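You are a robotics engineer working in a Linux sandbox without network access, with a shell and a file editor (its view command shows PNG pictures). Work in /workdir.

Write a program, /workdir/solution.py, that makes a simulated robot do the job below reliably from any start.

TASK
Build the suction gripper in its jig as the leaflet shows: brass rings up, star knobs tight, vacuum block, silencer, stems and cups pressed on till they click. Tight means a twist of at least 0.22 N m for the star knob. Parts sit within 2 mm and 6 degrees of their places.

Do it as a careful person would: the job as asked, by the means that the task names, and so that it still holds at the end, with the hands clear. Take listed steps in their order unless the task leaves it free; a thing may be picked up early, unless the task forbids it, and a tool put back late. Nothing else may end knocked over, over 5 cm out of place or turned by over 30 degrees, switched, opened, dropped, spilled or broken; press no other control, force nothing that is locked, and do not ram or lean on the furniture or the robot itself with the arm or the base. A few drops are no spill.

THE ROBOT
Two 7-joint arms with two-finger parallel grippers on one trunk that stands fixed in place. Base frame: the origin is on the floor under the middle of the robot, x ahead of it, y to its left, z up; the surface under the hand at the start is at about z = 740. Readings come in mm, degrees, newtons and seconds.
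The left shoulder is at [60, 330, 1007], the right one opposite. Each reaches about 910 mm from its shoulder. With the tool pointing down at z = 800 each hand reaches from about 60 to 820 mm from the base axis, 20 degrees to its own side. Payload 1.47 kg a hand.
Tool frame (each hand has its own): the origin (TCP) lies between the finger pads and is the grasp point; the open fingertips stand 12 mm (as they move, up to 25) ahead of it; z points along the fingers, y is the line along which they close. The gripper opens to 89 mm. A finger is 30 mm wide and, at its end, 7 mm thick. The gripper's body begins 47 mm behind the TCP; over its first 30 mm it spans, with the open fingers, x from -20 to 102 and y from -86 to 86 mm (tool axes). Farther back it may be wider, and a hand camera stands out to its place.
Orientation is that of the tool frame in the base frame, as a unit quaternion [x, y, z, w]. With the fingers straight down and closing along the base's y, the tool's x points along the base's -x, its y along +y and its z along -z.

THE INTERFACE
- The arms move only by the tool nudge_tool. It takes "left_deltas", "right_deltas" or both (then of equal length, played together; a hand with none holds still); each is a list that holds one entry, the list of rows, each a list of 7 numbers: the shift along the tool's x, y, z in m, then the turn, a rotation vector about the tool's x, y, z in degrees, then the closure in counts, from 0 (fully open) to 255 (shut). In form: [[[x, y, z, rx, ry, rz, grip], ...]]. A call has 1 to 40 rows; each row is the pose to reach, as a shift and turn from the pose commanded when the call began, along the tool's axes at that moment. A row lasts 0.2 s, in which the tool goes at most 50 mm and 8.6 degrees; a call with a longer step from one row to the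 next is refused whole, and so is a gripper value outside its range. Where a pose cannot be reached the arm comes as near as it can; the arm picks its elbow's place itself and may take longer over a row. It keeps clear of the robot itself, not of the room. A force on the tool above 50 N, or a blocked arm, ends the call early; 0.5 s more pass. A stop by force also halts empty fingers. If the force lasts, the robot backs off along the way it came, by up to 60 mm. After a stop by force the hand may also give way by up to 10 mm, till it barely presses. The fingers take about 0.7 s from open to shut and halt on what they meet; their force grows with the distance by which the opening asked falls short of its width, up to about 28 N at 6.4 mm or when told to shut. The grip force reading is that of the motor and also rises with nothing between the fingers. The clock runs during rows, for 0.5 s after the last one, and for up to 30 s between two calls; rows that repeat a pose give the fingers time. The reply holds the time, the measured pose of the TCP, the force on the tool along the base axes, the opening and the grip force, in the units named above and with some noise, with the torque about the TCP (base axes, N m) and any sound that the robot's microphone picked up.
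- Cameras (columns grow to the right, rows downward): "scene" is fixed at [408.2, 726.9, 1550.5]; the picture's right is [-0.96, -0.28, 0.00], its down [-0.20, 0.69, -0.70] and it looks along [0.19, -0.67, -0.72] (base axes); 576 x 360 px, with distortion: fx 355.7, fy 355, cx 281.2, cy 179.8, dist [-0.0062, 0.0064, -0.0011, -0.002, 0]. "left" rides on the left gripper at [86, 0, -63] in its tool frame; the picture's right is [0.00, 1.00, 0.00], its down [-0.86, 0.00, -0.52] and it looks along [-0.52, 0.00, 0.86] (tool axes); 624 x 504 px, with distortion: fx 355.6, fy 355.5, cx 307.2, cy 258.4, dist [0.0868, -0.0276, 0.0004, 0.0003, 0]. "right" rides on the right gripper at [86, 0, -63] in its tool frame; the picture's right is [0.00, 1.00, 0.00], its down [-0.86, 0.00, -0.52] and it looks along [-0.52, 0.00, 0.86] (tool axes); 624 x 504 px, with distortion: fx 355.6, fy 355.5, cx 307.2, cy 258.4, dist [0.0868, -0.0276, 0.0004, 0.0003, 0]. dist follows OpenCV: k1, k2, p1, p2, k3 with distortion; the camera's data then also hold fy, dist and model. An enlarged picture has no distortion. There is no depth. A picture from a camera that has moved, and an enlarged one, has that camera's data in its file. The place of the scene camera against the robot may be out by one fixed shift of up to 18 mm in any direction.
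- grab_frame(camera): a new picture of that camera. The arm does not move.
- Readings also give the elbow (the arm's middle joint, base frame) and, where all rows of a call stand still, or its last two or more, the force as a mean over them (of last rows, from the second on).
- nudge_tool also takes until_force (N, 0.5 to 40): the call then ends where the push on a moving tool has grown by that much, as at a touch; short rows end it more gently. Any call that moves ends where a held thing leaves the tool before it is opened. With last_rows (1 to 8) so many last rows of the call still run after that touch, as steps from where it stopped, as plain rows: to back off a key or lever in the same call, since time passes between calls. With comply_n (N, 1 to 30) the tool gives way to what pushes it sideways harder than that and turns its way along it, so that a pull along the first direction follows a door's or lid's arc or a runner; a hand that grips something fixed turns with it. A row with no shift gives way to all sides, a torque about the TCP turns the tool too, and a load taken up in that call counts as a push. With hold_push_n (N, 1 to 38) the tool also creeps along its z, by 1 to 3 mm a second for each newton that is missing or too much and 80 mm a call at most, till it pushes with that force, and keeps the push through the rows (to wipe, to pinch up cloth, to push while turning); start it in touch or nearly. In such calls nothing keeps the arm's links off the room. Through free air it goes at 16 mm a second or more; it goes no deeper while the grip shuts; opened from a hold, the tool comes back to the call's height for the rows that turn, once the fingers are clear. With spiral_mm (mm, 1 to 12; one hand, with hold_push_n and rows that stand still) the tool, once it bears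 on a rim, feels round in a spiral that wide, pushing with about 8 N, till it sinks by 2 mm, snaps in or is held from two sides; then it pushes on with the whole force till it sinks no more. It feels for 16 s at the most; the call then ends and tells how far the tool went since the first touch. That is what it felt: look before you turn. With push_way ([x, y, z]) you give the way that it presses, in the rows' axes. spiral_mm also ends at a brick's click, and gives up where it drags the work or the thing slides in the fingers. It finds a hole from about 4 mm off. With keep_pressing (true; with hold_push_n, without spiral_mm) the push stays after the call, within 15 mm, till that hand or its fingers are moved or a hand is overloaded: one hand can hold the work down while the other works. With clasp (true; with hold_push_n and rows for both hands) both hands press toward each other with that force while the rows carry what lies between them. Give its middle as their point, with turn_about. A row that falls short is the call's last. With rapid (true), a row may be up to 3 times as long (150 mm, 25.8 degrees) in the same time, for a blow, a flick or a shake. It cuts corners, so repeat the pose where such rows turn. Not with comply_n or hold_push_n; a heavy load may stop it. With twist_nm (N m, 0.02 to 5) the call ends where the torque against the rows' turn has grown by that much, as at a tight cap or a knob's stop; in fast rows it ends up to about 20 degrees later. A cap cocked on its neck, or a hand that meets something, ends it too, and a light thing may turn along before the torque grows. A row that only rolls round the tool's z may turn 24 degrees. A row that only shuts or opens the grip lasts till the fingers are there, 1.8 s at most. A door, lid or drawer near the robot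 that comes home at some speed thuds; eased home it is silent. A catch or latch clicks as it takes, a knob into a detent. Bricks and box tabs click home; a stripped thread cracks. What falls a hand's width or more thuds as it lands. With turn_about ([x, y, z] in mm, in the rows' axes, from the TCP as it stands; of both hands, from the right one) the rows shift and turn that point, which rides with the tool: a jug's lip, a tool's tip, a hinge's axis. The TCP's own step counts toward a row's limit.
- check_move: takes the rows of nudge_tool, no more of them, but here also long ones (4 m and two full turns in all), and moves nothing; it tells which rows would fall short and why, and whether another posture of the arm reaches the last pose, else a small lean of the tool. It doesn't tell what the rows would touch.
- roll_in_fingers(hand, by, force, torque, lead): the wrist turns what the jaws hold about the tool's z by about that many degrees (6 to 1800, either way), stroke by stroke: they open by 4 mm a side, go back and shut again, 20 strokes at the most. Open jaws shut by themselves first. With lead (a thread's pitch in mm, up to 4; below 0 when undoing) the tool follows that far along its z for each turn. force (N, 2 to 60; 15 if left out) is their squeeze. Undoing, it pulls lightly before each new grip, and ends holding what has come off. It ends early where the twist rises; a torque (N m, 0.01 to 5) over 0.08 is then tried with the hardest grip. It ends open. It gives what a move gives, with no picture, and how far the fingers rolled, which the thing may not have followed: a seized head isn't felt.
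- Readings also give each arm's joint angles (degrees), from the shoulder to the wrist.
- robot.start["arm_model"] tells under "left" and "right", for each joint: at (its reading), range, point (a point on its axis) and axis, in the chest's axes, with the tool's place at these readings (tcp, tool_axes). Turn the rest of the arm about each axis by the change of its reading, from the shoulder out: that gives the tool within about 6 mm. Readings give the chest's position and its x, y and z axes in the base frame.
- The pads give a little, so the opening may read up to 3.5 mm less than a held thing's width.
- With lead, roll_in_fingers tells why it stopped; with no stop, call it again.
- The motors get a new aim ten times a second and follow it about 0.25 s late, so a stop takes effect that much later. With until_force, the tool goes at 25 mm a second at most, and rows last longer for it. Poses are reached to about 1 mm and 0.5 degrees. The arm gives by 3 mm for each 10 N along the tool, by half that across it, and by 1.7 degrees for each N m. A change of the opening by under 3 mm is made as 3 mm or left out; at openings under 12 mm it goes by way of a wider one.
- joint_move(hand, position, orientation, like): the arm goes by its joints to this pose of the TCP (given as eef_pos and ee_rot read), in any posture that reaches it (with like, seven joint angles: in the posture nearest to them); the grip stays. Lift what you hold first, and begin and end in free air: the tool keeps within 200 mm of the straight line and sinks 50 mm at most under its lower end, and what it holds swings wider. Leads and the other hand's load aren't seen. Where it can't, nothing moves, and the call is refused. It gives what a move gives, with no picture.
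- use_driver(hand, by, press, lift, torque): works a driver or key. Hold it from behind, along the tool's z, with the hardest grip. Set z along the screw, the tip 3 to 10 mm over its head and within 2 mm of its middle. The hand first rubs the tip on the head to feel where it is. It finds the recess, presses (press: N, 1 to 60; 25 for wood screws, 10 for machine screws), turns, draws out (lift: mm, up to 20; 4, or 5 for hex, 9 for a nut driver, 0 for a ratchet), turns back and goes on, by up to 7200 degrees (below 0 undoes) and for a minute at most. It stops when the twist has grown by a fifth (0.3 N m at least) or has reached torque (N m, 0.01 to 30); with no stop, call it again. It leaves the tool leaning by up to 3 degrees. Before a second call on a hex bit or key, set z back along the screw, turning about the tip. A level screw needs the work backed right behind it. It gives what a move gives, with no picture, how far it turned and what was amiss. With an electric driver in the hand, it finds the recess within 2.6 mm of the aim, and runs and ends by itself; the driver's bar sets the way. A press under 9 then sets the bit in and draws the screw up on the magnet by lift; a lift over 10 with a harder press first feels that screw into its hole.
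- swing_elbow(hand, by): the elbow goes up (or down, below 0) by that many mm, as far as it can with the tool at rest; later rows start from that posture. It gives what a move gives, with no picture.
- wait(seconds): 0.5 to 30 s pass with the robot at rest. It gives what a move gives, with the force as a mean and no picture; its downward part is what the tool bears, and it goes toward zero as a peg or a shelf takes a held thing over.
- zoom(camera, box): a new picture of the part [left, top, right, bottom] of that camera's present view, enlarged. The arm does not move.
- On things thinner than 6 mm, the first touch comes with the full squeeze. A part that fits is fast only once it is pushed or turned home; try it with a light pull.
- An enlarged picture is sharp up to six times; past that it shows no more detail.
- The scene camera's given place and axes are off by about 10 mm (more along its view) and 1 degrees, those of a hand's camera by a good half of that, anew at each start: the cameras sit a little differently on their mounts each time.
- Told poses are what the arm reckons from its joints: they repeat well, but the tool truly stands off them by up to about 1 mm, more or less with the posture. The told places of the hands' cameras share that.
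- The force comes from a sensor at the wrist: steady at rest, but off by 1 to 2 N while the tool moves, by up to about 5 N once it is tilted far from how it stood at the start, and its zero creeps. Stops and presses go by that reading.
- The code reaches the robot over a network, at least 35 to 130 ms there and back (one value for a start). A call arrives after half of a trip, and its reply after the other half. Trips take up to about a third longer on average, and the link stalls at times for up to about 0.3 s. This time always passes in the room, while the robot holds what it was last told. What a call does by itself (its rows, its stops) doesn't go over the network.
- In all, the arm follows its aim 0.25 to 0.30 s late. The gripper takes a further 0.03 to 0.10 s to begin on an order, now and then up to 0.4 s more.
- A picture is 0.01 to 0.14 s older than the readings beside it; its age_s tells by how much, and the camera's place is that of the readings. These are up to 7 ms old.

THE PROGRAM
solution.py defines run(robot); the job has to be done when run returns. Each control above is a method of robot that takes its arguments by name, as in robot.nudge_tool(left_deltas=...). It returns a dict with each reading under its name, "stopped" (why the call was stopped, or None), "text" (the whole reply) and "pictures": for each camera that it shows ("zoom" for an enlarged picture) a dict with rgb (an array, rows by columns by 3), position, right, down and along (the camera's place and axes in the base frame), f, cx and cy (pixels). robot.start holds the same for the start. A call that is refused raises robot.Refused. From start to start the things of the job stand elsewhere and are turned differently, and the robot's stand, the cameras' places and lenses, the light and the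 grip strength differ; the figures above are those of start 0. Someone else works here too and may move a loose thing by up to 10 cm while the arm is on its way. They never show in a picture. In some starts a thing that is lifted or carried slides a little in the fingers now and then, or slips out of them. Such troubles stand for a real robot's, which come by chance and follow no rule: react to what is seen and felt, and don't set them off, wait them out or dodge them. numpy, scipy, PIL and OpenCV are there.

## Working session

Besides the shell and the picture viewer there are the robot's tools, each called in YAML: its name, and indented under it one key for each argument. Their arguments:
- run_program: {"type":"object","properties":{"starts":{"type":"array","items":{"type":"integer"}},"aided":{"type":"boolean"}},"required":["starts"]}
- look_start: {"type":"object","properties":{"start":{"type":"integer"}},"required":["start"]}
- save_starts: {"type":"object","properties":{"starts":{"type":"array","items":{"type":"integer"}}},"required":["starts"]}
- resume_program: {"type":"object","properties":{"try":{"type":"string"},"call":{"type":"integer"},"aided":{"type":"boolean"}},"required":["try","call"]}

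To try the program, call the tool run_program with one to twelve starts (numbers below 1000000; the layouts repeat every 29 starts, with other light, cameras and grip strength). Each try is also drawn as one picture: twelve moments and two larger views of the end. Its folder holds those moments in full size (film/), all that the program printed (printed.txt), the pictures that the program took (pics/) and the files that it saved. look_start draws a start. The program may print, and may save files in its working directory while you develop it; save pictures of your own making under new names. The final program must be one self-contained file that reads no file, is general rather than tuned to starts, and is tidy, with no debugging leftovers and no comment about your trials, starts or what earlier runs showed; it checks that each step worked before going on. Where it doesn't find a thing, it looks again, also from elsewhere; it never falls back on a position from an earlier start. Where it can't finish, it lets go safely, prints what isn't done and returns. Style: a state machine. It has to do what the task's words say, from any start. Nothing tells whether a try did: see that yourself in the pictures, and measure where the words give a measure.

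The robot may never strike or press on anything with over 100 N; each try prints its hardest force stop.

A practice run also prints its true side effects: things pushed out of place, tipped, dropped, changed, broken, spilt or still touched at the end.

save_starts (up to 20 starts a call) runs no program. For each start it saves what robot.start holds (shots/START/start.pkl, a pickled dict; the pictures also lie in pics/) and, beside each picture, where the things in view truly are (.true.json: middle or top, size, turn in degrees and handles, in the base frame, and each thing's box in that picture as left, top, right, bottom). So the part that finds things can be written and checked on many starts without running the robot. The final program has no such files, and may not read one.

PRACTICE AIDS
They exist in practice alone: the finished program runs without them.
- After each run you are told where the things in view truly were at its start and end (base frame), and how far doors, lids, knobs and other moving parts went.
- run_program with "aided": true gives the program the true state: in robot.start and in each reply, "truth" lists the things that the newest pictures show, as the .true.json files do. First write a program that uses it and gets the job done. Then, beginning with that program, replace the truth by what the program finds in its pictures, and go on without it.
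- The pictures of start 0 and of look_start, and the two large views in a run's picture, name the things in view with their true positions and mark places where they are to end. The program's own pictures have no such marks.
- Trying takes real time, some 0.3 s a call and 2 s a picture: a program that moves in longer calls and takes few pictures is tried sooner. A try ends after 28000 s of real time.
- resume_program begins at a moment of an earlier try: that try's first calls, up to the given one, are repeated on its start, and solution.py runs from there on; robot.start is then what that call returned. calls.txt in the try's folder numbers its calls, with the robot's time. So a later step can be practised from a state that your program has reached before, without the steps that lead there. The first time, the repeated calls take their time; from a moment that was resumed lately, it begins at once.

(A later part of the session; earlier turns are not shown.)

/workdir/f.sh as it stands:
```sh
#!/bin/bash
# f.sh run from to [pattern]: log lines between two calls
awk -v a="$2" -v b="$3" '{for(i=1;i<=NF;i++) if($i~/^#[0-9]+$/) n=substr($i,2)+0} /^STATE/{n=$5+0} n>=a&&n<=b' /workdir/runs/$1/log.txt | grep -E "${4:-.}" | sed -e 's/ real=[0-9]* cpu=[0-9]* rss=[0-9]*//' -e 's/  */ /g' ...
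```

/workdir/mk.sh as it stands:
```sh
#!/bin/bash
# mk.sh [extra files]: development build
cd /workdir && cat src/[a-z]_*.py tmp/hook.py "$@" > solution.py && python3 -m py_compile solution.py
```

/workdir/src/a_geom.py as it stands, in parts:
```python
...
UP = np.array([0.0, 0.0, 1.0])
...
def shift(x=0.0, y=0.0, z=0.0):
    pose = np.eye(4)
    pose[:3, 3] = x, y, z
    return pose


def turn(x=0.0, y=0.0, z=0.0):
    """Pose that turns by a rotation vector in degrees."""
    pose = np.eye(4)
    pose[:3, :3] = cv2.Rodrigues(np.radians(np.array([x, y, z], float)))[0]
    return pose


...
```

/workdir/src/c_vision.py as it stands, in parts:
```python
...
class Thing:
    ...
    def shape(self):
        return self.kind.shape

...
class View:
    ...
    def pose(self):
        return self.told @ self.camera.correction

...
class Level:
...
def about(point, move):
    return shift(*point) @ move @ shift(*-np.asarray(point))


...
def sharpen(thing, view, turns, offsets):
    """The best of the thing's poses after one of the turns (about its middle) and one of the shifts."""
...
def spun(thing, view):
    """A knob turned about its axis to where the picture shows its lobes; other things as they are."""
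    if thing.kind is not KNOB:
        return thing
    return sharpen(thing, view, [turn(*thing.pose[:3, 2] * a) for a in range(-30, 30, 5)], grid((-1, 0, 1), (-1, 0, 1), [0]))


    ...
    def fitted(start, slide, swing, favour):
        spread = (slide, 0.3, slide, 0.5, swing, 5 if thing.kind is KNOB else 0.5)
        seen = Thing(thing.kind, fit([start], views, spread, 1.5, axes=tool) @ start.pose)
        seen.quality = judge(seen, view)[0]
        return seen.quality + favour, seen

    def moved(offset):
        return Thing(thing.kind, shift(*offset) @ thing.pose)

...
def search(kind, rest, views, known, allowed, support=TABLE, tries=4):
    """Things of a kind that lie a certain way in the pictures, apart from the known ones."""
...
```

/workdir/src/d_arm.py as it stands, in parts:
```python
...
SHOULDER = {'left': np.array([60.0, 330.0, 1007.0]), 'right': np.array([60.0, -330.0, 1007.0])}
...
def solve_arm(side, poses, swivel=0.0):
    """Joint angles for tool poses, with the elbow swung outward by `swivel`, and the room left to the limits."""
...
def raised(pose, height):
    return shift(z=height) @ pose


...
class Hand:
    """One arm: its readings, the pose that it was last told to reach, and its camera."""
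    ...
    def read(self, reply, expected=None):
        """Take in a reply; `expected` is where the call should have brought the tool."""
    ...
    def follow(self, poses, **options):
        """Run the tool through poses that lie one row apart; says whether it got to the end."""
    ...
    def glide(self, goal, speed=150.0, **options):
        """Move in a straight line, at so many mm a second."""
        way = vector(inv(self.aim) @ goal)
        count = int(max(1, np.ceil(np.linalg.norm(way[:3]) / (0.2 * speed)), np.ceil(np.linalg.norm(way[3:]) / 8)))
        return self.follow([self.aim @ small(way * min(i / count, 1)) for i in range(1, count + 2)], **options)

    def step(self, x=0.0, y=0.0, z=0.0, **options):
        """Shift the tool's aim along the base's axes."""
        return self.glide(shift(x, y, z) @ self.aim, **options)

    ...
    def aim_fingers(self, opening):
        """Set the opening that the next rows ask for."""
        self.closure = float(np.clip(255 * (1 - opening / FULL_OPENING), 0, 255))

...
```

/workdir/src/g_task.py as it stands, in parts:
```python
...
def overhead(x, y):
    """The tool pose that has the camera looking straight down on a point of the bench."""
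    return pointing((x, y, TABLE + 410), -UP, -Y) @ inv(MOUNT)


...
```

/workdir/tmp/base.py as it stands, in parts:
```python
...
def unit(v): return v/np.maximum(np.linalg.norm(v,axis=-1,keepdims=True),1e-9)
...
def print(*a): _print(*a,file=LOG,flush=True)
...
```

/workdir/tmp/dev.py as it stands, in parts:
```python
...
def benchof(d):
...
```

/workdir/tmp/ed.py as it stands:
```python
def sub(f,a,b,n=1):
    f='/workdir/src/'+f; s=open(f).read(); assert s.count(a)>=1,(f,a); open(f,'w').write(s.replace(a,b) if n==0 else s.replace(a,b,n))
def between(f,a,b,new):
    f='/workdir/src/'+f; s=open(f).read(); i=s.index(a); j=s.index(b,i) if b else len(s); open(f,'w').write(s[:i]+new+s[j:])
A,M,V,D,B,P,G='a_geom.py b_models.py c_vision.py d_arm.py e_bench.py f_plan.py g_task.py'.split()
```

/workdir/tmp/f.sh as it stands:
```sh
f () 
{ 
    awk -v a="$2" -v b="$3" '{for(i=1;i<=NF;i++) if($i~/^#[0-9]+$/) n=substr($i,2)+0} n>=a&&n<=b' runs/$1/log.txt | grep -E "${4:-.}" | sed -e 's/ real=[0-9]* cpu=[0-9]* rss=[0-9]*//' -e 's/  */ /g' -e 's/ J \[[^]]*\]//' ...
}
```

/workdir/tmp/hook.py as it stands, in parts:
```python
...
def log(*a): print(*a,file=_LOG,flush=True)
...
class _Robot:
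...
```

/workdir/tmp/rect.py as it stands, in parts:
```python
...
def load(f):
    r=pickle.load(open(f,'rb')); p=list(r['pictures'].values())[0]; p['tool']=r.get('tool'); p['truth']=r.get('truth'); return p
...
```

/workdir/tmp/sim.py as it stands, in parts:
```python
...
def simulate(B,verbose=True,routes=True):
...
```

```bash
cd /workdir && cat > tmp/a7.py <<'E'
__name__='x'
exec(open('/workdir/tmp/sim.py').read())
import glob
for run in sys.argv[1:]:
    f=sorted(glob.glob(f'/workdir/runs/{run}/s*_choose.pkl'))[0]
    B=benchof(pickle.load(open(f,'rb'))['bench']); print(run,simulate(B,len(sys.argv)==2),flush=True)
E
python3 tmp/a7.py 024_start9; python3 -c "
exec(open('/workdir/tmp/dev.py').read())
print(solve_arm('left',overhead(380,560)),solve_arm('right',overhead(380,-560)))"
```

```text
   0.1+0.3s main beam    l at [367. 201.] tilt 0 w 25/37 sw 0 cost 0.0 -> seat [520.  -1.] tilt 0 hd 90 op 37 sw 0 cost 0.1 legs 111  above l 0.0
   1.6+0.3s cup stem     l at [592.  55.] tilt 2 w 49/61 sw 0 cost 2.0 -> SPOT [588. 192.] tilt 2 hd -92 op 61 sw 0 cost 1.2 legs 11 
   2.3+0.3s cross arm    l at [662.  48.] tilt 0 w 25/37 sw 0 cost 0.0 -> seat [520. -86.] tilt 0 hd 0 op 37 sw 0 cost 1.0 legs 111  above l 0.0
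   1.5+0.2s cross arm    l at [473. 329.] tilt 0 w 25/37 sw 0 cost 0.0 -> seat [520.  84.] tilt 0 hd 0 op 37 sw 0 cost 1.0 legs 111  above l 0.0
   0.3+0.1s star knob    l at [597. 285.] tilt 0 w 38/50 sw 0 cost 0.0 -> seat [520. -86.] tilt 0 hd 0 op 50 sw 0 cost 0.0 legs 111  above l 0.0
   0.1+0.1s star knob    l at [683. 330.] tilt 0 w 38/50 sw 0 cost 0.0 -> seat [520.  84.] tilt 0 hd 0 op 50 sw 0 cost 0.0 legs 111  above l 0.0
   0.1+0.6s vacuum block r at [ 392. -214.] tilt 0 w 26/38 sw 0 cost 0.1 -> seat [520.  -1.] tilt 0 hd -90 op 38 sw 0 cost 0.1 legs 121  above r 0.0
   0.3+0.9s silencer     r at [ 538. -244.] tilt 0 w 16/28 sw 0 cost 1.6 -> seat [520.  -1.] tilt 90 hd -15 op 28 sw 20 cost 0.2 legs 233  above r 0.0
   3.5+0.6s cup stem     r at [ 530. -395.] tilt 0 w 16/28 sw 0 cost 2.0 -> seat [590. -85.] tilt 92 hd 90 op 28 sw 0 cost 0.0 legs 123  above r 0.0
   1.6+1.1s cup stem     l at [612. 192.] tilt 0 w 18/30 sw 0 cost 0.8 -> seat [590.  85.] tilt 92 hd -105 op 30 sw 0 cost 1.4 legs 133  above l 0.0
   2.1+0.5s cup stem     l at [ 328. -311.] tilt 0 w 18/30 sw 0 cost 1.1 -> seat [450. -86.] tilt 92 hd 45 op 30 sw 0 cost 1.3 legs 123  above l 0.0
   0.5+0.9s cup stem     r at [ 368. -381.] tilt 0 w 18/30 sw -15 cost 1.0 -> seat [450.  84.] tilt 92 hd -45 op 30 sw 0 cost 1.3 legs 133  above r 0.0
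   1.2+0.3s suction cup  r at [409. -66.] tilt 0 w 30/42 sw 0 cost 0.0 -> seat [590. -85.] tilt 0 hd 0 op 42 sw 0 cost 0.0 legs 121  above r 0.0
   1.0+0.6s suction cup  r at [ 410. -134.] tilt 0 w 30/42 sw 0 cost 0.0 -> seat [590.  85.] tilt 0 hd -105 op 42 sw 0 cost 0.2 legs 221  above r 0.0
   0.6+0.3s suction cup  r at [ 336. -103.] tilt 0 w 30/42 sw 0 cost 0.0 -> seat [450. -86.] tilt 0 hd 0 op 42 sw 0 cost 0.0 legs 111  above r 0.0
   0.5+0.3s suction cup  r at [ 711. -323.] tilt 10 w 30/42 sw 0 cost 0.5 -> seat [450.  84.] tilt 10 hd 90 op 42 sw 0 cost 0.0 legs 121  above r 0.0
024_start9 (16, 24, ['T:cup stem'])
(array([[-52.51, -39.85,  -0.  , 145.78,  29.13,  57.48, -64.82]]), array([35.22])) (array([[-52.51, -39.85,  -0.  , 145.78,  29.13,  57.48, -64.82]]), array([35.22]))
```

```bash
cd /workdir && cat > tmp/e1.py <<'E'
exec(open('/workdir/tmp/ed.py').read())
between(V,"    def moved(offset):","def search(kind, rest",'''    def moved(start, offset, swing=0.0):
        return Thing(thing.kind, shift(*offset) @ about(start.centre, turn(*tool[:3, 1] * swing)) @ start.pose)

    def best():
        return max(options, key=lambda option: option[0])[1]

    options = [fitted(thing, 0.5, 2, 0.08)]
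    if best().quality > 0.92:
        return best()
    ways = [-UP] if tool[2, 2] < -0.9 else [-UP, tool[:3, 2]]
    options += [fitted(moved(thing, way * length), 0.7, 2, 0.04) for way in ways for length in (1.5, 3, 4.5, 6, 8)]
    ray, swing = unit(thing.centre - view.eye), min(3, 100 / thing.shape.radius)
    across = np.cross(ray, tool[:3, 1])
    turns, offsets = [turn(*tool[:3, 1] * swing * k) for k in range(-8, 9)], np.outer(np.arange(-12, 12.1, 0.6), across)
    for depth in (-8, -4, 0, 4, 8, 12):
        start = sharpen(spun(moved(thing, ray * depth), view), view, turns, offsets)
        options.append(fitted(spun(start, view), 2, 4, 0.0))
    for _ in range(2):
        start = max((seen for _, seen in options), key=lambda seen: seen.quality)
        options += [fitted(moved(start, side * offset, side * lean), 2, 4, 0.0)
                    for side in SIDES for offset, lean in ((4 * ray, 0), (2.5 * across, 0), (0 * ray, 2 * swing))]
    return best()


''')
E
python3 tmp/e1.py && (python3 tmp/t_held.py 0 pert 022_start0 022_start2 022_start3 022_start4 022_start5 022_start7 022_start19 > tmp/o1.txt & python3 tmp/t_held.py 1 pert 024_start6 024_start8 024_start9 024_start11 024_start12 024_start16 024_start17 > tmp/o2.txt; wait); cat tmp/o1.txt tmp/o2.txt | grep -o "[a-z]*:[0-9.]*(q[^)]*)" | tr '\n' ' '; (python3 tmp/t_held.py 0 plain 022_start0 022_start2 022_start3 022_start4 022_start5 022_start7 022_start19 > tmp/o1.txt & python3 tmp/t_held.py 0 plain 024_start6 024_start8 024_start9 024_start11 024_start12 024_start16 024_start17 > tmp/o2.txt; wait); cat tmp/o1.txt tmp/o2.txt
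```

```text
stem:10.4(q0.87/0.86) stem:2.3(q0.90/0.88) cup:2.3(q0.86/0.90) lock:1.5(q0.97/1.00) stem:26.7(q0.82/0.94) beam:1.6(q0.96/0.95) stem:8.3(q0.79/0.91) cup:12.4(q0.86/0.88) stem:4.7(q0.86/0.93) beam:3.8(q0.91/0.94) knob:2.4(q0.95/0.98) stem:2.8(q0.91/0.93) knob:1.5(q0.98/0.99) beam:2.2(q0.86/0.88) stem:6.6(q0.91/0.92) stem:19.5(q0.82/0.95) beam:3.0(q0.90/0.95) stem:2.2(q0.93/0.94) stem:2.8(q0.90/0.92) beam:3.0(q0.88/0.91) ncer:1.7(q0.92/0.92) 022_start0 
022_start2 
022_start3 34:beam [ 0.1 -0.2  4.2] [-0. -0. -0.] q0.95 0.8s
022_start4 153: cup [1.  0.3 5.1] [ 0.  0. -0.] q0.95 0.9s
022_start5 
022_start7 44: arm [ 0.3 -0.1  3.2] [-0. -0. -0.] q0.96 0.9s 100:stem [ 0.2  0.1 -0.1] [0. 3. 0.] q0.93 0.0s
022_start19 
024_start6 
024_start8 
024_start9 
024_start11 37: arm [0.3 0.2 2.8] [ 0. -0. -0.] q1.00 0.9s 59:knob [-8.2  0.2  8.1] [ 0.  3. 15.] q0.99 0.8s 73:knob [-3.5  0.1  5.1] [ 0. -3.  0.] q0.98 0.8s 112:stem [-4.4  0.3  0.2] [-0. -1. -0.] q0.97 1.1s
024_start12 
024_start16 
024_start17 109:stem [-0.6 -0.1  0.9] [ 0. -3. -0.] q0.90 1.2s
```

```bash
cd /workdir && ./mk.sh && cat cl.sh && df -h /workdir | tail -1 && du -sh runs
```

```text
#!/bin/bash
# cl.sh run pattern count [skip]: compact log from the first match on
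awk -v pat="$2" '$0~pat{p=1} p' /workdir/runs/$1/log.txt | grep -v ' view ' | sed -e 's/ real=[0-9]* cpu=[0-9]* rss=[0-9]*//' -e 's/  */ /g' -e 's/ J \[[^]]*\]//' -e 's/; the commanded pose is now the measured one//' -e 's/ stopped in row [0-9]* ([a-z]* hand)//' | tail -n +${4:-1} | head -$3 | cut -c1-${W:-260}
/dev/vda        252G  3.7G   78G   5% /
2.2G	runs
```

run_program:
  starts: [9,11,12,18,20,21,22]
  aided: true

```text
start 9: the program ran to its end; ended at 1249 s after 644 calls; force stops 0; side effects: none; picture: runs/026_start9/film.png
truly, at the start (base frame, mm): main beam middle [367.0, 202.0, 769.0], turned -79.0 degrees; cross arm middle [662.0, 49.0, 746.0], turned 163.0 degrees; cross arm middle [473.0, 331.0, 746.0], turned -176.0 degrees; cup stem middle [329.0, -311.0, 749.0], turned 58.0 degrees; suction cup middle [336.0, -102.0, 751.0], turned -78.0 degrees; cup stem middle [592.0, 56.0, 749.0], turned -172.0 degrees; suction cup middle [410.0, -133.0, 751.0], turned 5.0 degrees; star knob middle [683.0, 331.0, 751.0], turned 17.0 degrees; cup stem middle [369.0, -380.0, 749.0], turned -141.0 degrees; suction cup middle [409.0, -65.0, 751.0], turned 55.0 degrees; cup stem middle [530.0, -394.0, 749.0], turned -89.0 degrees; suction cup middle [711.0, -322.0, 751.0], turned -106.0 degrees; star knob middle [598.0, 286.0, 751.0], turned -23.0 degrees; vacuum block middle [392.0, -213.0, 752.0], turned 87.0 degrees; silencer middle [539.0, -243.0, 748.0], turned 140.0 degrees
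truly, at the end (base frame, mm): main beam middle [520.0, 0.0, 783.0], turned -91.0 degrees; cross arm middle [519.0, -85.0, 796.0], turned -90.0 degrees; cross arm middle [521.0, 85.0, 796.0], turned -90.0 degrees; cup stem middle [449.0, -85.0, 815.0], turned -134.0 degrees; suction cup middle [449.0, -85.0, 842.0], turned -77.0 degrees; cup stem middle [591.0, 85.0, 815.0], turned 87.0 degrees; suction cup middle [591.0, 85.0, 842.0], turned 34.0 degrees; star knob middle [521.0, 85.0, 813.0], turned -50.0 degrees; cup stem middle [451.0, 86.0, 815.0], turned 137.0 degrees; suction cup middle [589.0, -85.0, 842.0], turned 56.0 degrees; cup stem middle [589.0, -85.0, 815.0], turned -80.0 degrees; suction cup middle [451.0, 86.0, 842.0], turned -92.0 degrees; star knob middle [519.0, -85.0, 813.0], turned -48.0 degrees; vacuum block middle [520.0, 0.0, 802.0], turned -90.0 degrees; silencer middle [520.0, 0.0, 823.0], turned 176.0 degrees
The suction gripper is built.

start 11: the program ran to its end; ended at 1219 s after 633 calls; force stops 0; side effects: none; picture: runs/026_start11/film.png
truly, at the start (base frame, mm): main beam middle [474.0, 215.0, 769.0], turned 14.0 degrees; cross arm middle [649.0, 233.0, 746.0], turned 175.0 degrees; cross arm middle [494.0, 465.0, 746.0], turned 88.0 degrees; cup stem middle [429.0, -386.0, 749.0], turned -153.0 degrees; suction cup middle [523.0, -432.0, 751.0], turned 80.0 degrees; cup stem middle [638.0, -61.0, 749.0], turned -100.0 degrees; suction cup middle [532.0, -494.0, 751.0], turned -14.0 degrees; star knob middle [559.0, 342.0, 751.0], turned -75.0 degrees; cup stem middle [507.0, -203.0, 749.0], turned -134.0 degrees; suction cup middle [420.0, -245.0, 751.0], turned -135.0 degrees; cup stem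 middle [443.0, -98.0, 749.0], turned 157.0 degrees; suction cup middle [487.0, -321.0, 751.0], turned 135.0 degrees; star knob middle [290.0, 70.0, 751.0], turned 51.0 degrees; vacuum block middle [388.0, 23.0, 752.0], turned 171.0 degrees; silencer middle [663.0, -390.0, 748.0], turned 42.0 degrees; gripper leaflet middle [808.0, 19.0, 873.0], turned -84.0 degrees
truly, at the end (base frame, mm): main beam middle [520.0, -50.0, 783.0], turned -90.0 degrees; cross arm middle [520.0, 35.0, 796.0], turned -90.0 degrees; cross arm middle [520.0, -135.0, 796.0], turned -90.0 degrees; cup stem middle [450.0, -135.0, 815.0], turned 130.0 degrees; suction cup middle [450.0, -135.0, 842.0], turned 80.0 degrees; cup stem middle [450.0, 36.0, 815.0], turned 146.0 degrees; suction cup middle [450.0, 36.0, 842.0], turned -13.0 degrees; star knob middle [520.0, 35.0, 813.0], turned -106.0 degrees; cup stem middle [590.0, -135.0, 815.0], turned -87.0 degrees; suction cup middle [590.0, -135.0, 842.0], turned -134.0 degrees; cup stem middle [590.0, 35.0, 815.0], turned 64.0 degrees; suction cup middle [590.0, 35.0, 842.0], turned 135.0 degrees; star knob middle [520.0, -135.0, 813.0], turned 12.0 degrees; vacuum block middle [520.0, -50.0, 802.0], turned -90.0 degrees; silencer middle [520.0, -50.0, 823.0], turned 165.0 degrees
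The suction gripper is built.

start 12: the program ran to its end; ended at 1154 s after 599 calls; force stops 0; side effects: none; picture: runs/026_start12/film.png
truly, at the start (base frame, mm): main beam middle [517.0, 360.0, 769.0], turned -173.0 degrees; cross arm middle [513.0, 280.0, 746.0], turned 99.0 degrees; cross arm middle [807.0, 352.0, 746.0], turned 159.0 degrees; cup stem middle [545.0, -78.0, 749.0], turned 142.0 degrees; suction cup middle [486.0, -13.0, 751.0], turned 42.0 degrees; cup stem middle [539.0, -213.0, 749.0], turned 133.0 degrees; suction cup middle [503.0, 59.0, 751.0], turned 72.0 degrees; star knob middle [692.0, 379.0, 751.0], turned -111.0 degrees; cup stem middle [612.0, -276.0, 749.0], turned -107.0 degrees; suction cup middle [614.0, -105.0, 751.0], turned 49.0 degrees; cup stem middle [516.0, -351.0, 749.0], turned -124.0 degrees; suction cup middle [406.0, 84.0, 751.0], turned -128.0 degrees; star knob middle [530.0, 439.0, 751.0], turned -101.0 degrees; vacuum block middle [485.0, 135.0, 752.0], turned 136.0 degrees; silencer middle [420.0, -111.0, 748.0], turned 65.0 degrees
truly, at the end (base frame, mm): main beam middle [620.0, 100.0, 783.0], turned -91.0 degrees; cross arm middle [619.0, 15.0, 796.0], turned -90.0 degrees; cross arm middle [620.0, 185.0, 796.0], turned 90.0 degrees; cup stem middle [690.0, 185.0, 815.0], turned 78.0 degrees; suction cup middle [486.0, -13.0, 751.0], turned 42.0 degrees; cup stem middle [689.0, 15.0, 815.0], turned -102.0 degrees; star knob middle [619.0, 15.0, 813.0], turned -169.0 degrees; cup stem middle [549.0, 15.0, 815.0], turned 123.0 degrees; suction cup middle [690.0, 15.0, 843.0], turned 51.0 degrees; cup stem middle [550.0, 185.0, 815.0], turned 180.0 degrees; star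 knob middle [621.0, 185.0, 813.0], turned 173.0 degrees; vacuum block middle [620.0, 100.0, 802.0], turned -91.0 degrees; silencer middle [620.0, 100.0, 823.0], turned 179.0 degrees
Not done: suction cup, suction cup, suction cup, suction cup

start 18: the program ran to its end; ended at 1311 s after 651 calls; force stops 0; side effects: none; picture: runs/026_start18/film.png
truly, at the start (base frame, mm): main beam middle [617.0, 461.0, 769.0], turned -31.0 degrees; cross arm middle [645.0, 183.0, 746.0], turned -112.0 degrees; cross arm middle [473.0, 264.0, 746.0], turned -29.0 degrees; cup stem middle [576.0, -217.0, 749.0], turned -108.0 degrees; suction cup middle [380.0, 36.0, 751.0], turned -88.0 degrees; cup stem middle [495.0, -337.0, 749.0], turned 46.0 degrees; suction cup middle [435.0, -382.0, 751.0], turned -69.0 degrees; star knob middle [647.0, 322.0, 751.0], turned 171.0 degrees; cup stem middle [453.0, 101.0, 749.0], turned -161.0 degrees; suction cup middle [461.0, -157.0, 751.0], turned 17.0 degrees; cup stem middle [693.0, -383.0, 749.0], turned -26.0 degrees; suction cup middle [384.0, -151.0, 751.0], turned 90.0 degrees; star knob middle [693.0, 49.0, 751.0], turned 92.0 degrees; vacuum block middle [434.0, -49.0, 752.0], turned 71.0 degrees; silencer middle [654.0, -294.0, 748.0], turned 65.0 degrees
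truly, at the end (base frame, mm): main beam middle [570.0, 0.0, 783.0], turned -90.0 degrees; cross arm middle [569.0, -85.0, 796.0], turned -90.0 degrees; cross arm middle [570.0, 85.0, 796.0], turned 90.0 degrees; cup stem middle [500.0, 85.0, 815.0], turned 27.0 degrees; suction cup middle [640.0, 85.0, 842.0], turned -88.0 degrees; cup stem middle [640.0, 85.0, 815.0], turned -76.0 degrees; suction cup middle [500.0, 85.0, 842.0], turned -72.0 degrees; star knob middle [571.0, 85.0, 813.0], turned 135.0 degrees; cup stem middle [639.0, -85.0, 815.0], turned 10.0 degrees; suction cup middle [639.0, -85.0, 842.0], turned 17.0 degrees; cup stem middle [499.0, -85.0, 815.0], turned 130.0 degrees; suction cup middle [499.0, -85.0, 842.0], turned 90.0 degrees; star knob middle [569.0, -85.0, 813.0], turned 71.0 degrees; vacuum block middle [570.0, 0.0, 802.0], turned -91.0 degrees; silencer middle [570.0, 0.0, 823.0], turned -148.0 degrees
The suction gripper is built.

start 20: the program ran to its end; ended at 1236 s after 645 calls; force stops 0; side effects: none; picture: runs/026_start20/film.png
truly, at the start (base frame, mm): main beam middle [332.0, 183.0, 769.0], turned -94.0 degrees; cross arm middle [530.0, 169.0, 746.0], turned 105.0 degrees; cross arm middle [600.0, 353.0, 746.0], turned -25.0 degrees; cup stem middle [550.0, 34.0, 749.0], turned -77.0 degrees; suction cup middle [273.0, -180.0, 751.0], turned -1.0 degrees; cup stem middle [481.0, -395.0, 749.0], turned -117.0 degrees; suction cup middle [617.0, -333.0, 751.0], turned 121.0 degrees; star knob middle [323.0, 379.0, 751.0], turned 149.0 degrees; cup stem middle [601.0, -192.0, 749.0], turned 30.0 degrees; suction cup middle [307.0, -100.0, 751.0], turned -76.0 degrees; cup stem middle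 [553.0, -34.0, 749.0], turned 177.0 degrees; suction cup middle [476.0, -514.0, 751.0], turned 109.0 degrees; star knob middle [417.0, 304.0, 751.0], turned 5.0 degrees; vacuum block middle [405.0, -334.0, 752.0], turned -137.0 degrees; silencer middle [470.0, -343.0, 748.0], turned 115.0 degrees; gripper leaflet middle [787.0, -95.0, 873.0], turned -80.0 degrees
truly, at the end (base frame, mm): main beam middle [470.0, -50.0, 783.0], turned -90.0 degrees; cross arm middle [469.0, -135.0, 796.0], turned -90.0 degrees; cross arm middle [470.0, 35.0, 796.0], turned 90.0 degrees; cup stem middle [539.0, -135.0, 815.0], turned -40.0 degrees; suction cup middle [399.0, -135.0, 842.0], turned -2.0 degrees; cup stem middle [400.0, 36.0, 815.0], turned -172.0 degrees; suction cup middle [539.0, -135.0, 842.0], turned 121.0 degrees; star knob middle [471.0, 35.0, 813.0], turned 135.0 degrees; cup stem middle [399.0, -135.0, 815.0], turned 131.0 degrees; suction cup middle [540.0, 35.0, 842.0], turned -77.0 degrees; cup stem middle [540.0, 35.0, 815.0], turned 71.0 degrees; suction cup middle [400.0, 36.0, 842.0], turned 109.0 degrees; star knob middle [469.0, -135.0, 813.0], turned -47.0 degrees; vacuum block middle [470.0, -50.0, 802.0], turned -90.0 degrees; silencer middle [470.0, -50.0, 823.0], turned 179.0 degrees
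The suction gripper is built.

start 21: the program ran to its end; ended at 1231 s after 637 calls; force stops 0; side effects: none; picture: runs/026_start21/film.png
truly, at the start (base frame, mm): main beam middle [444.0, 159.0, 769.0], turned 84.0 degrees; cross arm middle [411.0, 326.0, 746.0], turned 87.0 degrees; cross arm middle [688.0, 219.0, 746.0], turned -138.0 degrees; cup stem middle [713.0, -21.0, 749.0], turned 51.0 degrees; suction cup middle [379.0, 16.0, 751.0], turned -164.0 degrees; cup stem middle [381.0, -214.0, 749.0], turned -144.0 degrees; suction cup middle [527.0, -362.0, 751.0], turned -143.0 degrees; star knob middle [560.0, 337.0, 751.0], turned 112.0 degrees; cup stem middle [724.0, -129.0, 749.0], turned -109.0 degrees; suction cup middle [373.0, -95.0, 751.0], turned 85.0 degrees; cup stem middle [684.0, -236.0, 749.0], turned -51.0 degrees; suction cup middle [449.0, -445.0, 751.0], turned -135.0 degrees; star knob middle [525.0, 122.0, 751.0], turned 38.0 degrees; vacuum block middle [472.0, -198.0, 752.0], turned -80.0 degrees; silencer middle [375.0, -285.0, 748.0], turned -6.0 degrees
truly, at the end (base frame, mm): main beam middle [570.0, -50.0, 783.0], turned -90.0 degrees; cross arm middle [570.0, 35.0, 796.0], turned -90.0 degrees; cross arm middle [570.0, -135.0, 796.0], turned -90.0 degrees; cup stem middle [500.0, 35.0, 815.0], turned -88.0 degrees; suction cup middle [640.0, 35.0, 842.0], turned -163.0 degrees; cup stem middle [640.0, -135.0, 815.0], turned -94.0 degrees; suction cup middle [640.0, -135.0, 842.0], turned -143.0 degrees; star knob middle [570.0, 35.0, 813.0], turned 69.0 degrees; cup stem middle [500.0, -134.0, 815.0], turned 120.0 degrees; suction cup middle [500.0, -134.0, 842.0], turned 84.0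 degrees; cup stem middle [640.0, 35.0, 815.0], turned -85.0 degrees; suction cup middle [500.0, 35.0, 842.0], turned -135.0 degrees; star knob middle [570.0, -135.0, 813.0], turned 13.0 degrees; vacuum block middle [570.0, -50.0, 802.0], turned -90.0 degrees; silencer middle [570.0, -50.0, 823.0], turned -165.0 degrees
The suction gripper is built.

start 22: the program ran to its end; ended at 1227 s after 630 calls; force stops 0; side effects: none; picture: runs/026_start22/film.png
truly, at the start (base frame, mm): main beam middle [343.0, 380.0, 769.0], turned -100.0 degrees; cross arm middle [559.0, 470.0, 746.0], turned -88.0 degrees; cross arm middle [486.0, 339.0, 746.0], turned -84.0 degrees; cup stem middle [362.0, -57.0, 749.0], turned 6.0 degrees; suction cup middle [359.0, 99.0, 751.0], turned -59.0 degrees; cup stem middle [635.0, -57.0, 749.0], turned 128.0 degrees; suction cup middle [763.0, -188.0, 751.0], turned 34.0 degrees; star knob middle [599.0, 235.0, 751.0], turned -13.0 degrees; cup stem middle [447.0, -270.0, 749.0], turned -140.0 degrees; suction cup middle [381.0, -142.0, 751.0], turned -166.0 degrees; cup stem middle [482.0, -402.0, 749.0], turned -88.0 degrees; suction cup middle [513.0, -190.0, 751.0], turned -70.0 degrees; star knob middle [610.0, 402.0, 751.0], turned 113.0 degrees; vacuum block middle [687.0, -156.0, 752.0], turned -170.0 degrees; silencer middle [324.0, 6.0, 748.0], turned -131.0 degrees
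truly, at the end (base frame, mm): main beam middle [520.0, 50.0, 783.0], turned -91.0 degrees; cross arm middle [521.0, 135.0, 796.0], turned -90.0 degrees; cross arm middle [519.0, -35.0, 796.0], turned 90.0 degrees; cup stem middle [591.0, 135.0, 815.0], turned 75.0 degrees; suction cup middle [591.0, 135.0, 842.0], turned -58.0 degrees; cup stem middle [451.0, 136.0, 815.0], turned -84.0 degrees; suction cup middle [451.0, 136.0, 842.0], turned 34.0 degrees; star knob middle [519.0, -35.0, 813.0], turned -48.0 degrees; cup stem middle [589.0, -35.0, 815.0], turned -79.0 degrees; suction cup middle [449.0, -35.0, 842.0], turned -167.0 degrees; cup stem middle [449.0, -35.0, 815.0], turned 118.0 degrees; suction cup middle [589.0, -35.0, 842.0], turned -76.0 degrees; star knob middle [521.0, 135.0, 813.0], turned 70.0 degrees; vacuum block middle [520.0, 50.0, 802.0], turned 90.0 degrees; silencer middle [520.0, 50.0, 823.0], turned 165.0 degrees
The suction gripper is built.
```

```bash
cd /workdir && ./dg.sh 026; ./f.sh 026_start12 480 545 | grep -v "view" | tail -62
```

```text
026_start11 finish t=1215.6 call 632 real=2029 cpu=123 rss=389 
   ev T:stem@65 [arm@79 DROP] S@90
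   h 0.5 -1.1 -0.3 0.1 0.4 0.8 -0.3 -0.1 X-1.5 -0.5 -0.5 0.8 -0.6 0.8 -0.0  | N 24 28 17 14 17 28 31 30 24 28
026_start12 finish t=1149.7 call 598 real=1942 cpu=105 rss=375 
   ev [arm@71 DROP] S@74 [arm@107 DROP] S@110
   h -0.0 -0.7 0.5 0.1 0.9 X0.1 XXXXX1.2 -1.0 -1.0 -0.6 -0.9 -0.1  | N 18 21 15 21 27 23 26! 27! 26! 27!
026_start18 finish t=1307.4 call 650 real=2106 cpu=143 rss=386 
   ev T:stem@63 gone@63 S@67 T:silencer@222 tight:silencer@222 heard:thud [silencer@230 DROP] S@234 heard:thud [stem@417 DROP] S@421 T:stem@425 [stem@440 DROP] S@450
   h 0.1 0.1 -0.8 -0.0 0.8 -0.3 -0.0 -1.1 -0.4 -0.1 -1.2 -0.4 1.5 0.2 0.1  | N 26 19 20 16 27 22 17 17 28 17
026_start20 finish t=1233.0 call 644 real=1975 cpu=117 rss=390 
   ev T:stem@62 T:stem@76 [stem@430 the arm did not get through]
   h -0.2 -0.5 -1.1 -0.0 0.5 0.4 XXXXX1.3 -1.4 -0.2 0.3 0.9 0.3 0.2 -0.1 1.0  | N 18 22 20 16 17 17 25 26 24 17
026_start21 finish t=1227.3 call 636 real=2000 cpu=111 rss=382 
   ev T:stem@410
   h X0.4 -1.4 -0.4 0.4 -0.0 XXXXXX2.4 -0.3 -0.6 0.0 -0.5 -1.2 -0.5 -0.5 -0.1 -0.0  | N 28 16 12 22 16 21 27 29 26 22
026_start22 finish t=1223.4 call 629 real=1970 cpu=112 rss=390 
   ev [arm@82 EMPTY] S@91 [stem@418 the arm did not get through]
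   h 0.1 -0.9 -0.2 -0.3 0.1 0.4 XXXXX1.3 -0.9 -0.8 -0.5 -0.8 0.6 0.5 -0.2 0.7  | N 26 18 19 15 23 13 15 31 27 19
026_start9 finish t=1244.9 call 643 real=2107 cpu=111 rss=386 
   ev T:stem@62
   h -0.1 -0.9 -1.1 0.3 0.5 -0.2 XXXXX0.8 -1.1 -0.5 X-0.7 -0.6 0.0 0.4 -0.3 XXXXXXX0.1  | N 28 22 20 17 20 23 16 20 19 30
 1026.6 #493 l move_fingers [685.9 15.6 867.2] err [ 0.1 -0.2 -0.6] F [ 0.1 -0.9 -1. ] op 42.5 
 1028.1 #494 l let_go [685.7 15.6 922.2] err [-0.1 -0.1 -0.4] F [ 0. -0.6 -0.8] op 42.5 
STATE inspect t=1028.1 call 494 
 1029.6 #495 l drive [689.1 15.6 921.3] err [ 0.5 -0.1 0.1] F [ 0.1 -0.6 -0.8] op 42.5 
 1031.0 #496 l move_fingers [689. 15.6 921. ] err [ 0.3 -0.1 -0.2] F [ 0. -0.6 -0.8] op 10.5 
 DRIFT [-0.03, 0.21, 0.13, -0.31, 0.05, -0.32] q 0.80 beam [ 0.1 0.2 0. 0. -0. -0.1]
 SEATED q 0.88 truth d [-0.5 0.4 -0.5] tilt 0
 MISFIT suction cup [0.4 1.5 0. 0. ]
STATE fasten t=1031.0 call 498 
 1033.5 #499 l press [687.8 16.2 884.8] err [-0.1 0.5 0. ] F [ 0.1 -0.6 -0.9] op 10.5 
 1035.2 #500 l press [688. 15.4 881.7] err [ 0.1 -0.3 6.9] F [ 0. -0.6 0.3] op 10.5: TOUCH
 1036.4 #501 l bear_down [687.1 15.9 881.5] err [-0.4 0.3 1.6] F [ 0. -0.5 1.6] op 10.5 
 1037.6 #502 l bear_down [687.1 15.9 881.2] err [ 0.1 -0. 2.7] F [ 1. -1.1 3.1] op 10.5 
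 1038.8 #503 l bear_down [687.1 16.2 881. ] err [0.3 0.2 1.6] F [ 0.5 -1. 4.6] op 10.5 
 1040.0 #504 l bear_down [687.4 16. 880.9] err [ 0.9 -0.2 2.9] F [ 0.1 -0.7 6.8] op 10.5 
 1041.2 #505 l bear_down [687.3 16.2 880.7] err [ 0.3 -0. 1.6] F [ 0.4 -0.6 8.8] op 10.5 
 1042.4 #506 l bear_down [687.3 16.1 880.7] err [ 0.6 -0.3 3. ] F [ 0. -0.5 10. ] op 10.5 
 1043.6 #507 l bear_down [687.1 16.3 880.5] err [ 0.3 -0. 1.6] F [ 0.8 -0.6 12. ] op 10.5 
 1044.8 #508 l bear_down [687. 16.4 880.3] err [ 0.7 -0.2 2.8] F [-0.2 -0.2 14.1] op 10.5 
 1046.0 #509 l bear_down [686.7 16.3 880.1] err [ 0.6 -0.4 1.6] F [ 1.2 -0.4 14.7] op 10.5 
 1047.2 #510 l bear_down [686.5 16.6 880. ] err [ 0.9 -0.3 2.9] F [ 1.6 -1. 16.3] op 10.5 
 1048.4 #511 l bear_down [686.6 16.5 879.7] err [ 0.8 -0.2 1.5] F [ 1.6 -0.2 17.5] op 10.5 
 1049.6 #512 l bear_down [686.4 16.6 879.6] err [ 1.1 -0.4 2.8] F [ 2.5 -0.4 19.1] op 10.5 
 1050.8 #513 l bear_down [686.2 16.7 879.6] err [ 0.5 -0.2 1.8] F [ 3.4 -1. 20.9] op 10.5 
 1052.2 #514 l bear_down [686.1 16.7 879.6] err [ 0.9 -0.3 3.1] F [ 3.2 -1. 22.3] op 10.5 
 1053.4 #515 l bear_down [685.7 16.8 879.7] err [ 0.4 -0. 1.9] F [ 3.5 -1.2 24. ] op 10.5 
 1054.6 #516 l bear_down [685.5 16.9 879.7] err [ 0.9 -0. 3.2] F [ 4.3 -1.5 25.4] op 10.5 
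 1056.8 #517 l bear_down [684.6 17.2 881.6] err [ 5.1 -1.2 16.3] F [-0.3 -0.2 3.9] op 9.4: the arm was blocked
 1057.8 #518 l bear_down [685.8 16.5 882.1] err [-0.3 -0.3 -3.1] F [-0.9 -0.2 0.1] op 9.4 
 BEAR limit 42.0 peak 26 calls 18 clicked False
 1059.0 #519 l press [686.3 16.5 890.9] err [0.5 0. 0.8] F [ 0.1 -0.7 -1.2] op 9.4 
 1060.2 #520 l fasten [688.3 15.5 922.3] err [ 0.4 -0.2 0.5] F [-0.1 -0.6 -1.1] op 9.4 
STATE inspect t=1060.2 call 520 
 1061.3 #521 l move_fingers [688.4 15.7 922.2] err [0.4 0.1 0.3] F [ 0. -0.5 -1.2] op 9.4 
 DRIFT [-0.18, 0.02, 0.06, -0.37, 0.01, -0.31] q 0.78 beam [ 0.2 0.2 0. 0. -0. -0.2]
 SEATED q 0.89 truth d [-0. 0.3 -0.5] tilt 0
 MISFIT suction cup [0.6 1.5 0. 0. ]
STATE fasten t=1061.3 call 523 
 1063.8 #524 l press [687.9 16.6 885.1] err [-0.3 0.9 0.2] F [-0.2 -0.6 -1.1] op 9.4 
 1065.4 #525 l press [688.9 15.5 882. ] err [ 0.7 -0.2 7.1] F [-0.6 -0.7 0.2] op 9.4: TOUCH
 1066.6 #526 l bear_down [688.1 16. 881.4] err [-0.3 0.3 1.2] F [ 0. -0.7 1.8] op 9.4 
 1067.8 #527 l bear_down [688.2 16. 881. ] err [0.3 0. 2.3] F [ 0. -1. 3.6] op 9.4 
 1069.0 #528 l bear_down [688.3 16. 880.9] err [ 0.7 -0.1 3.4] F [-0.2 -0.8 4.8] op 9.4 
 1070.2 #529 l bear_down [688.1 16. 880.9] err [ 0.2 -0.2 1.8] F [ 0.1 -1.1 6.6] op 9.4 
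 1071.4 #530 l bear_down [687.9 16.2 880.8] err [ 0.4 -0.1 3. ] F [ 0.5 -1.2 7.6] op 9.4 
 1072.7 #531 l bear_down [688.1 16.2 880.7] err [ 0.5 -0.1 1.7] F [ 0.1 -0.7 9.8] op 9.4 
 1073.9 #532 l bear_down [688. 16.2 880.6] err [ 0.7 -0.3 3. ] F [ 0.4 -0.6 11.4] op 9.4 
 1075.0 #533 l bear_down [688.1 16.2 880.4] err [ 0.6 -0.2 1.6] F [-0.5 -0.1 13.8] op 9.4 
 1076.3 #534 l bear_down [687.8 16.2 880.1] err [ 1. -0.5 2.7] F [ 0.6 -0.9 15.1] op 9.4 
 1077.5 #535 l bear_down [687.5 16.3 880. ] err [ 0.4 -0.1 1.7] F [ 1.5 -1.3 16.6] op 9.4 
 1078.7 #536 l bear_down [687.4 16.2 879.9] err [ 0.9 -0.2 3. ] F [ 1.2 -0.3 17.5] op 9.4 
 1079.9 #537 l bear_down [687.2 16.2 879.9] err [ 0.6 -0.3 1.8] F [ 1.8 -0.7 19.1] op 9.4 
 1081.1 #538 l bear_down [687. 16.3 879.9] err [ 1. -0.3 3.1] F [ 2.9 -1. 20.8] op 9.4 
 1082.3 #539 l bear_down [687. 16.3 879.9] err [ 0.7 -0.1 1.8] F [ 2.6 -1.1 21.8] op 9.4 
 1083.5 #540 l bear_down [686.8 16.4 879.9] err [ 1.2 -0.1 3.1] F [ 3.5 -1.3 24. ] op 9.4 
 1084.7 #541 l bear_down [686.7 16.5 879.9] err [0.7 0. 1.8] F [ 4.2 -1.6 25.7] op 9.4 
 1086.4 #542 l bear_down [685.9 16.7 882.4] err [ 6. -1.1 18.2] F [ 0.1 -1. 1.4] op 9.4: the arm was blocked (hand on something outside)
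 1087.2 #543 l bear_down [686.9 16.7 881.8] err [ 0.2 0.2 -2.4] F [-0.8 -0.3 1.8] op 9.4 
 BEAR limit 42.0 peak 27 calls 18 clicked False
 1088.5 #544 l press [687.1 16.6 888.8] err [ 0.4 0. -2.8] F [ 0. -0.7 -1. ] op 9.4 
 1089.7 #545 l fasten [688.1 15.1 921.9] err [-0.1 -0.6 0. ] F [-0.2 -0.9 -0.9] op 9.4 
STATE inspect t=1089.7 call 545 
```

```bash
cd /workdir && grep -n "^49[2-6] " runs/026_start12/calls.txt; cat > tmp/exp.py <<'E'
def mean(h): return [l for l in h.text.split('\n') if 'left_mean' in l or 'left_wrist_torque' in l]
def setup(robot):
    Hand.view_of=lambda s,p:None
    robot.start['pictures']={'left':0,'right':0}
    h=Hand(_Robot(robot),'left'); h.aim_fingers(10); log('tool z',h.pose[:3,2].round(3).tolist(),'y',h.pose[:3,1].round(2).tolist())
    top=h.aim.copy(); top[:3,3]=(688.2,15.6,879.6)
    return h,top
def ramp(h,top,n,b=23):
    brace=np.array([-b/62.5,0])
    h.glide(raised(top,5),80); u=h.force
    h.glide(raised(top,-5),10,until_force=3)
    h.clicked=False; steps=[]; back=0.5*unit((SHOULDER['left']-h.pose[:3,3])[:2]); loads=[]
    for _ in range(n):
        load=h.force-u; excess=load[:2]+brace*max(load[2]+2-12,0)
        steps.append([*np.clip(0.2*excess,-1.5,1.5)+back*(load[2]>1),-1.8])
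        h.follow([shift(*steps[-1])@h.aim]*3); loads.append((h.force-u)[2])
    log('RAMP',np.mean(steps[-5:],0).round(2).tolist(),'load',h.force-u,'at',h.pose[:3,3],'toolz',h.pose[:3,2].round(3).tolist())
    return u,steps
def show(h):
    h.robot.grab_frame(camera='left'); log('TRUTH',[(t['name'][-4:],t['centre'],t['tilt']) for t in _TRUTH[0] if t['centre'][2]>770 and t['centre'][1]<120])
def unload(h,top,steps):
    if not h.stopped: h.follow([shift(*-w)@h.aim for w in np.cumsum(steps[::-1],axis=0)])
    h.step(z=8,speed=30); h.glide(raised(top,20),40)
E
cat > tmp/exp2.py <<'E'
def run(robot):
    h,top=setup(robot); show(h)
    for extra in (9,4,6):
        u,steps=ramp(h,top,16); show(h); s=np.mean(steps[-5:],0)*extra
        h.follow([shift(*s*k)@h.aim for k in (0.6,1,1,1,1)]); log('BIG',extra,'clicked',h.clicked,mean(h),h.text.split('\n')[-3:])
        unload(h,top,steps+[s/2,s/2])
        if h.clicked: return
    for N in (34,38):
        u,steps=ramp(h,top,14); s=np.mean(steps[-5:],0); way=h.aim[:3,:3].T@unit(s)
        h.follow([h.aim]*15,hold_push_n=N,push_way=way.tolist()); log('HOLD',N,'clicked',h.clicked,mean(h))
        h.step(z=8,speed=30); h.glide(raised(top,20),40)
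        if h.clicked: return
E
./mk.sh tmp/exp.py tmp/exp2.py
```

```text
492:492 1029.6 s joint_move
493:493 1031.0 s nudge_tool
494:494 1031.1 s grab_frame
495:495 1031.2 s zoom
496:496 1033.5 s nudge_tool
```

resume_program:
  try: "026_start12"
  call: 495
  aided: true

```text
start 12: the program ran to its end; ended at 1163 s after 105 calls; force stops 1, the hardest at 50 N; side effects: none; picture: runs/027_start12/film.png
truly, at the start (base frame, mm): main beam middle [517.0, 360.0, 769.0], turned -173.0 degrees; cross arm middle [513.0, 280.0, 746.0], turned 99.0 degrees; cross arm middle [807.0, 352.0, 746.0], turned 159.0 degrees; cup stem middle [545.0, -78.0, 749.0], turned 142.0 degrees; suction cup middle [486.0, -13.0, 751.0], turned 42.0 degrees; cup stem middle [539.0, -213.0, 749.0], turned 133.0 degrees; suction cup middle [503.0, 59.0, 751.0], turned 72.0 degrees; star knob middle [692.0, 379.0, 751.0], turned -111.0 degrees; cup stem middle [612.0, -276.0, 749.0], turned -107.0 degrees; suction cup middle [614.0, -105.0, 751.0], turned 49.0 degrees; cup stem middle [516.0, -351.0, 749.0], turned -124.0 degrees; suction cup middle [406.0, 84.0, 751.0], turned -128.0 degrees; star knob middle [530.0, 439.0, 751.0], turned -101.0 degrees; vacuum block middle [485.0, 135.0, 752.0], turned 136.0 degrees; silencer middle [420.0, -111.0, 748.0], turned 65.0 degrees
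truly, at the end (base frame, mm): main beam middle [620.0, 100.0, 783.0], turned -91.0 degrees; cross arm middle [619.0, 15.0, 796.0], turned -90.0 degrees; cross arm middle [620.0, 185.0, 796.0], turned 90.0 degrees; cup stem middle [690.0, 185.0, 815.0], turned 78.0 degrees; suction cup middle [486.0, -13.0, 751.0], turned 42.0 degrees; cup stem middle [689.0, 15.0, 815.0], turned -102.0 degrees; star knob middle [619.0, 15.0, 813.0], turned -169.0 degrees; cup stem middle [549.0, 15.0, 815.0], turned 123.0 degrees; suction cup middle [689.0, 16.0, 843.0], turned 50.0 degrees; cup stem middle [550.0, 185.0, 815.0], turned 180.0 degrees; star knob middle [621.0, 185.0, 813.0], turned 173.0 degrees; vacuum block middle [620.0, 100.0, 802.0], turned -91.0 degrees; silencer middle [620.0, 100.0, 823.0], turned 179.0 degrees; gripper leaflet middle [884.0, -16.0, 873.0], turned -101.0 degrees
```

```bash
cd /workdir && grep -E "RAMP|TRUTH|BIG|HOLD|tool z| run " runs/027_start12/log.txt | sed -e 's/  */ /g' | cut -c1-420
```

```text
tool z [0.049, -0.02, -0.999] y [-0.45, -0.9, -0.0]
TRUTH [('beam', [620.0, 100.0, 783.0], 0), (' arm', [620.0, 15.0, 796.0], 0), ('stem', [690.0, 15.0, 815.0], 0), ('knob', [619.0, 15.0, 813.0], 0), ('stem', [550.0, 15.0, 815.0], 0), (' cup', [690.0, 15.0, 843.0], 0), ('lock', [620.0, 100.0, 802.0], 0), ('ncer', [620.0, 100.0, 823.0], 0), ('flet', [884.0, -16.0, 873.0], 0)]
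RAMP [-0.71, 0.18, -1.8] load [ 4.1 -0.8 26.9] at [686.3 16.3 878.3] toolz [0.088, -0.035, -0.995]
TRUTH [('beam', [620.0, 100.0, 783.0], 1), (' arm', [620.0, 15.0, 796.0], 1), ('stem', [690.0, 15.0, 814.0], 1), ('knob', [619.0, 15.0, 813.0], 1), ('stem', [550.0, 15.0, 816.0], 1), (' cup', [689.0, 15.0, 842.0], 5), ('lock', [620.0, 100.0, 802.0], 1), ('ncer', [621.0, 100.0, 824.0], 1), ('flet', [884.0, -16.0, 873.0], 0)]
 1054.5 #21 l run [683. 17. 879.3] err [ 3.8 -1. 18.5] F [0.1 0.9 4.2] op 9.0 J [26 47 2 64 -2 63 1] stopped in row 5 (left hand): the force on the tool passed its limit at 50 N (the readings are from after the stop); the commanded pose is now the measured one
BIG 9 clicked False ['left_mean force: [6.19, -0.95, 41.15]', 'left_wrist_torque: [-0.01, 0.15, 0.02]'] ['chest axes: [[1.0, -0.0001, 0.0001], [0.0001, 1.0, -0.0001], [-0.0001, 0.0001, 1.0]]', 'stops so far: 1, the hardest at 50 N', 'stopped in row 5 (left hand): the force on the tool passed its limit at 50 N (the readings are from after the stop); the commanded pose is now the measured one']
RAMP [-0.83, 0.19, -1.8] load [ 4.1 -0.5 27. ] at [686.5 16. 878.2] toolz [0.083, -0.038, -0.996]
TRUTH [('beam', [620.0, 100.0, 783.0], 1), (' arm', [620.0, 15.0, 796.0], 1), ('stem', [690.0, 15.0, 814.0], 1), ('knob', [620.0, 15.0, 813.0], 1), ('stem', [550.0, 15.0, 816.0], 1), (' cup', [689.0, 16.0, 842.0], 5), ('lock', [620.0, 100.0, 802.0], 1), ('ncer', [621.0, 100.0, 824.0], 1), ('flet', [884.0, -16.0, 873.0], 0)]
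 1081.0 #43 l run [685.9 16.3 880.7] err [ 2.7 -0.5 9.7] F [ 0. -1.2 1.1] op 10.1 J [26 47 2 64 -2 63 1] stopped in row 5 (left hand): the arm was blocked (hand on something outside); the commanded pose is now the measured one
BIG 4 clicked False ['left_mean force: [6.33, -1.98, 31.72]', 'left_wrist_torque: [0.22, 0.04, 0.03]'] ['chest axes: [[1.0, 0.0, 0.0], [0.0, 1.0, 0.0], [0.0, 0.0, 1.0]]', 'stops so far: 2, the hardest at 50 N', 'stopped in row 5 (left hand): the arm was blocked (hand on something outside); the commanded pose is now the measured one']
RAMP [-0.78, 0.17, -1.8] load [ 4.3 0. 26.5] at [686.2 16.3 878.4] toolz [0.086, -0.034, -0.996]
TRUTH [('beam', [620.0, 100.0, 783.0], 1), (' arm', [620.0, 15.0, 796.0], 1), ('stem', [690.0, 15.0, 814.0], 1), ('knob', [619.0, 15.0, 813.0], 1), ('stem', [550.0, 15.0, 816.0], 1), (' cup', [689.0, 15.0, 842.0], 5), ('lock', [620.0, 100.0, 802.0], 1), ('ncer', [621.0, 100.0, 824.0], 1), ('flet', [884.0, -16.0, 873.0], 0)]
 1107.9 #65 l run [685.3 17. 880.7] err [ 4.1 -0.5 14.4] F [ 0.1 -0.6 2.1] op 10.1 J [26 46 2 65 -2 62 2] stopped in row 5 (left hand): the arm was blocked; the commanded pose is now the measured one
BIG 6 clicked False ['left_mean force: [8.52, -1.97, 35.17]', 'left_wrist_torque: [0.13, 0.13, 0.03]'] ['chest axes: [[1.0, 0.0, 0.0], [0.0, 1.0, 0.0], [0.0, 0.0, 1.0]]', 'stops so far: 3, the hardest at 50 N', 'stopped in row 5 (left hand): the arm was blocked; the commanded pose is now the measured one']
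RAMP [-0.75, 0.2, -1.8] load [ 4.1 -1. 21.8] at [687.1 16.5 878.4] toolz [0.079, -0.031, -0.996]
 1134.3 #84 l run [686.2 16.6 880.9] err [-0.9 0.1 2.5] F [-0.5 -0.5 2.3] op 10.1 J [26 47 2 64 -2 63 2] stopped in row 15 (left hand): the arm was blocked; the commanded pose is now the measured one
HOLD 34 clicked False ['left_mean force: [6.34, -1.38, 32.32]', 'left_wrist_torque: [0.08, -0.02, 0.02]']
 1135.5 #85 l run [686.7 16.2 885.7] err [ 0.5 -0.4 -3.2] F [ 0. -0.9 -0.7] op 10.1 J [26 47 2 63 -2 64 2] 
 1136.7 #86 l run [688. 15.7 899.9] err [-0.2 0.1 0.3] F [ 0.1 -0.8 -0.5] op 10.1 J [26 52 2 52 -2 74 1] 
RAMP [-0.77, 0.15, -1.8] load [ 4.4 -0.7 24.4] at [686.4 16.3 878.3] toolz [0.083, -0.032, -0.996]
 1160.5 #103 l run [685.7 16.6 880.5] err [-0.7 0.3 2.2] F [ 0.1 -0.3 2.1] op 10.1 J [25 46 2 66 -2 61 2] stopped in row 15 (left hand): the arm was blocked; the commanded pose is now the measured one
HOLD 38 clicked False ['left_mean force: [6.96, -1.62, 35.85]', 'left_wrist_torque: [0.11, 0.06, 0.02]']
 1161.7 #104 l run [685.8 16.9 885.8] err [ 0.1 0.3 -2.7] F [ 0. -0.9 -0.9] op 10.1 J [25 46 2 65 -2 62 2] 
 1162.9 #105 l run [688.3 15.6 899.4] err [ 0.1 -0. -0.2] F [ 0. -1. -0.8] op 10.1 J [25 52 2 52 -2 74 1] 
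```

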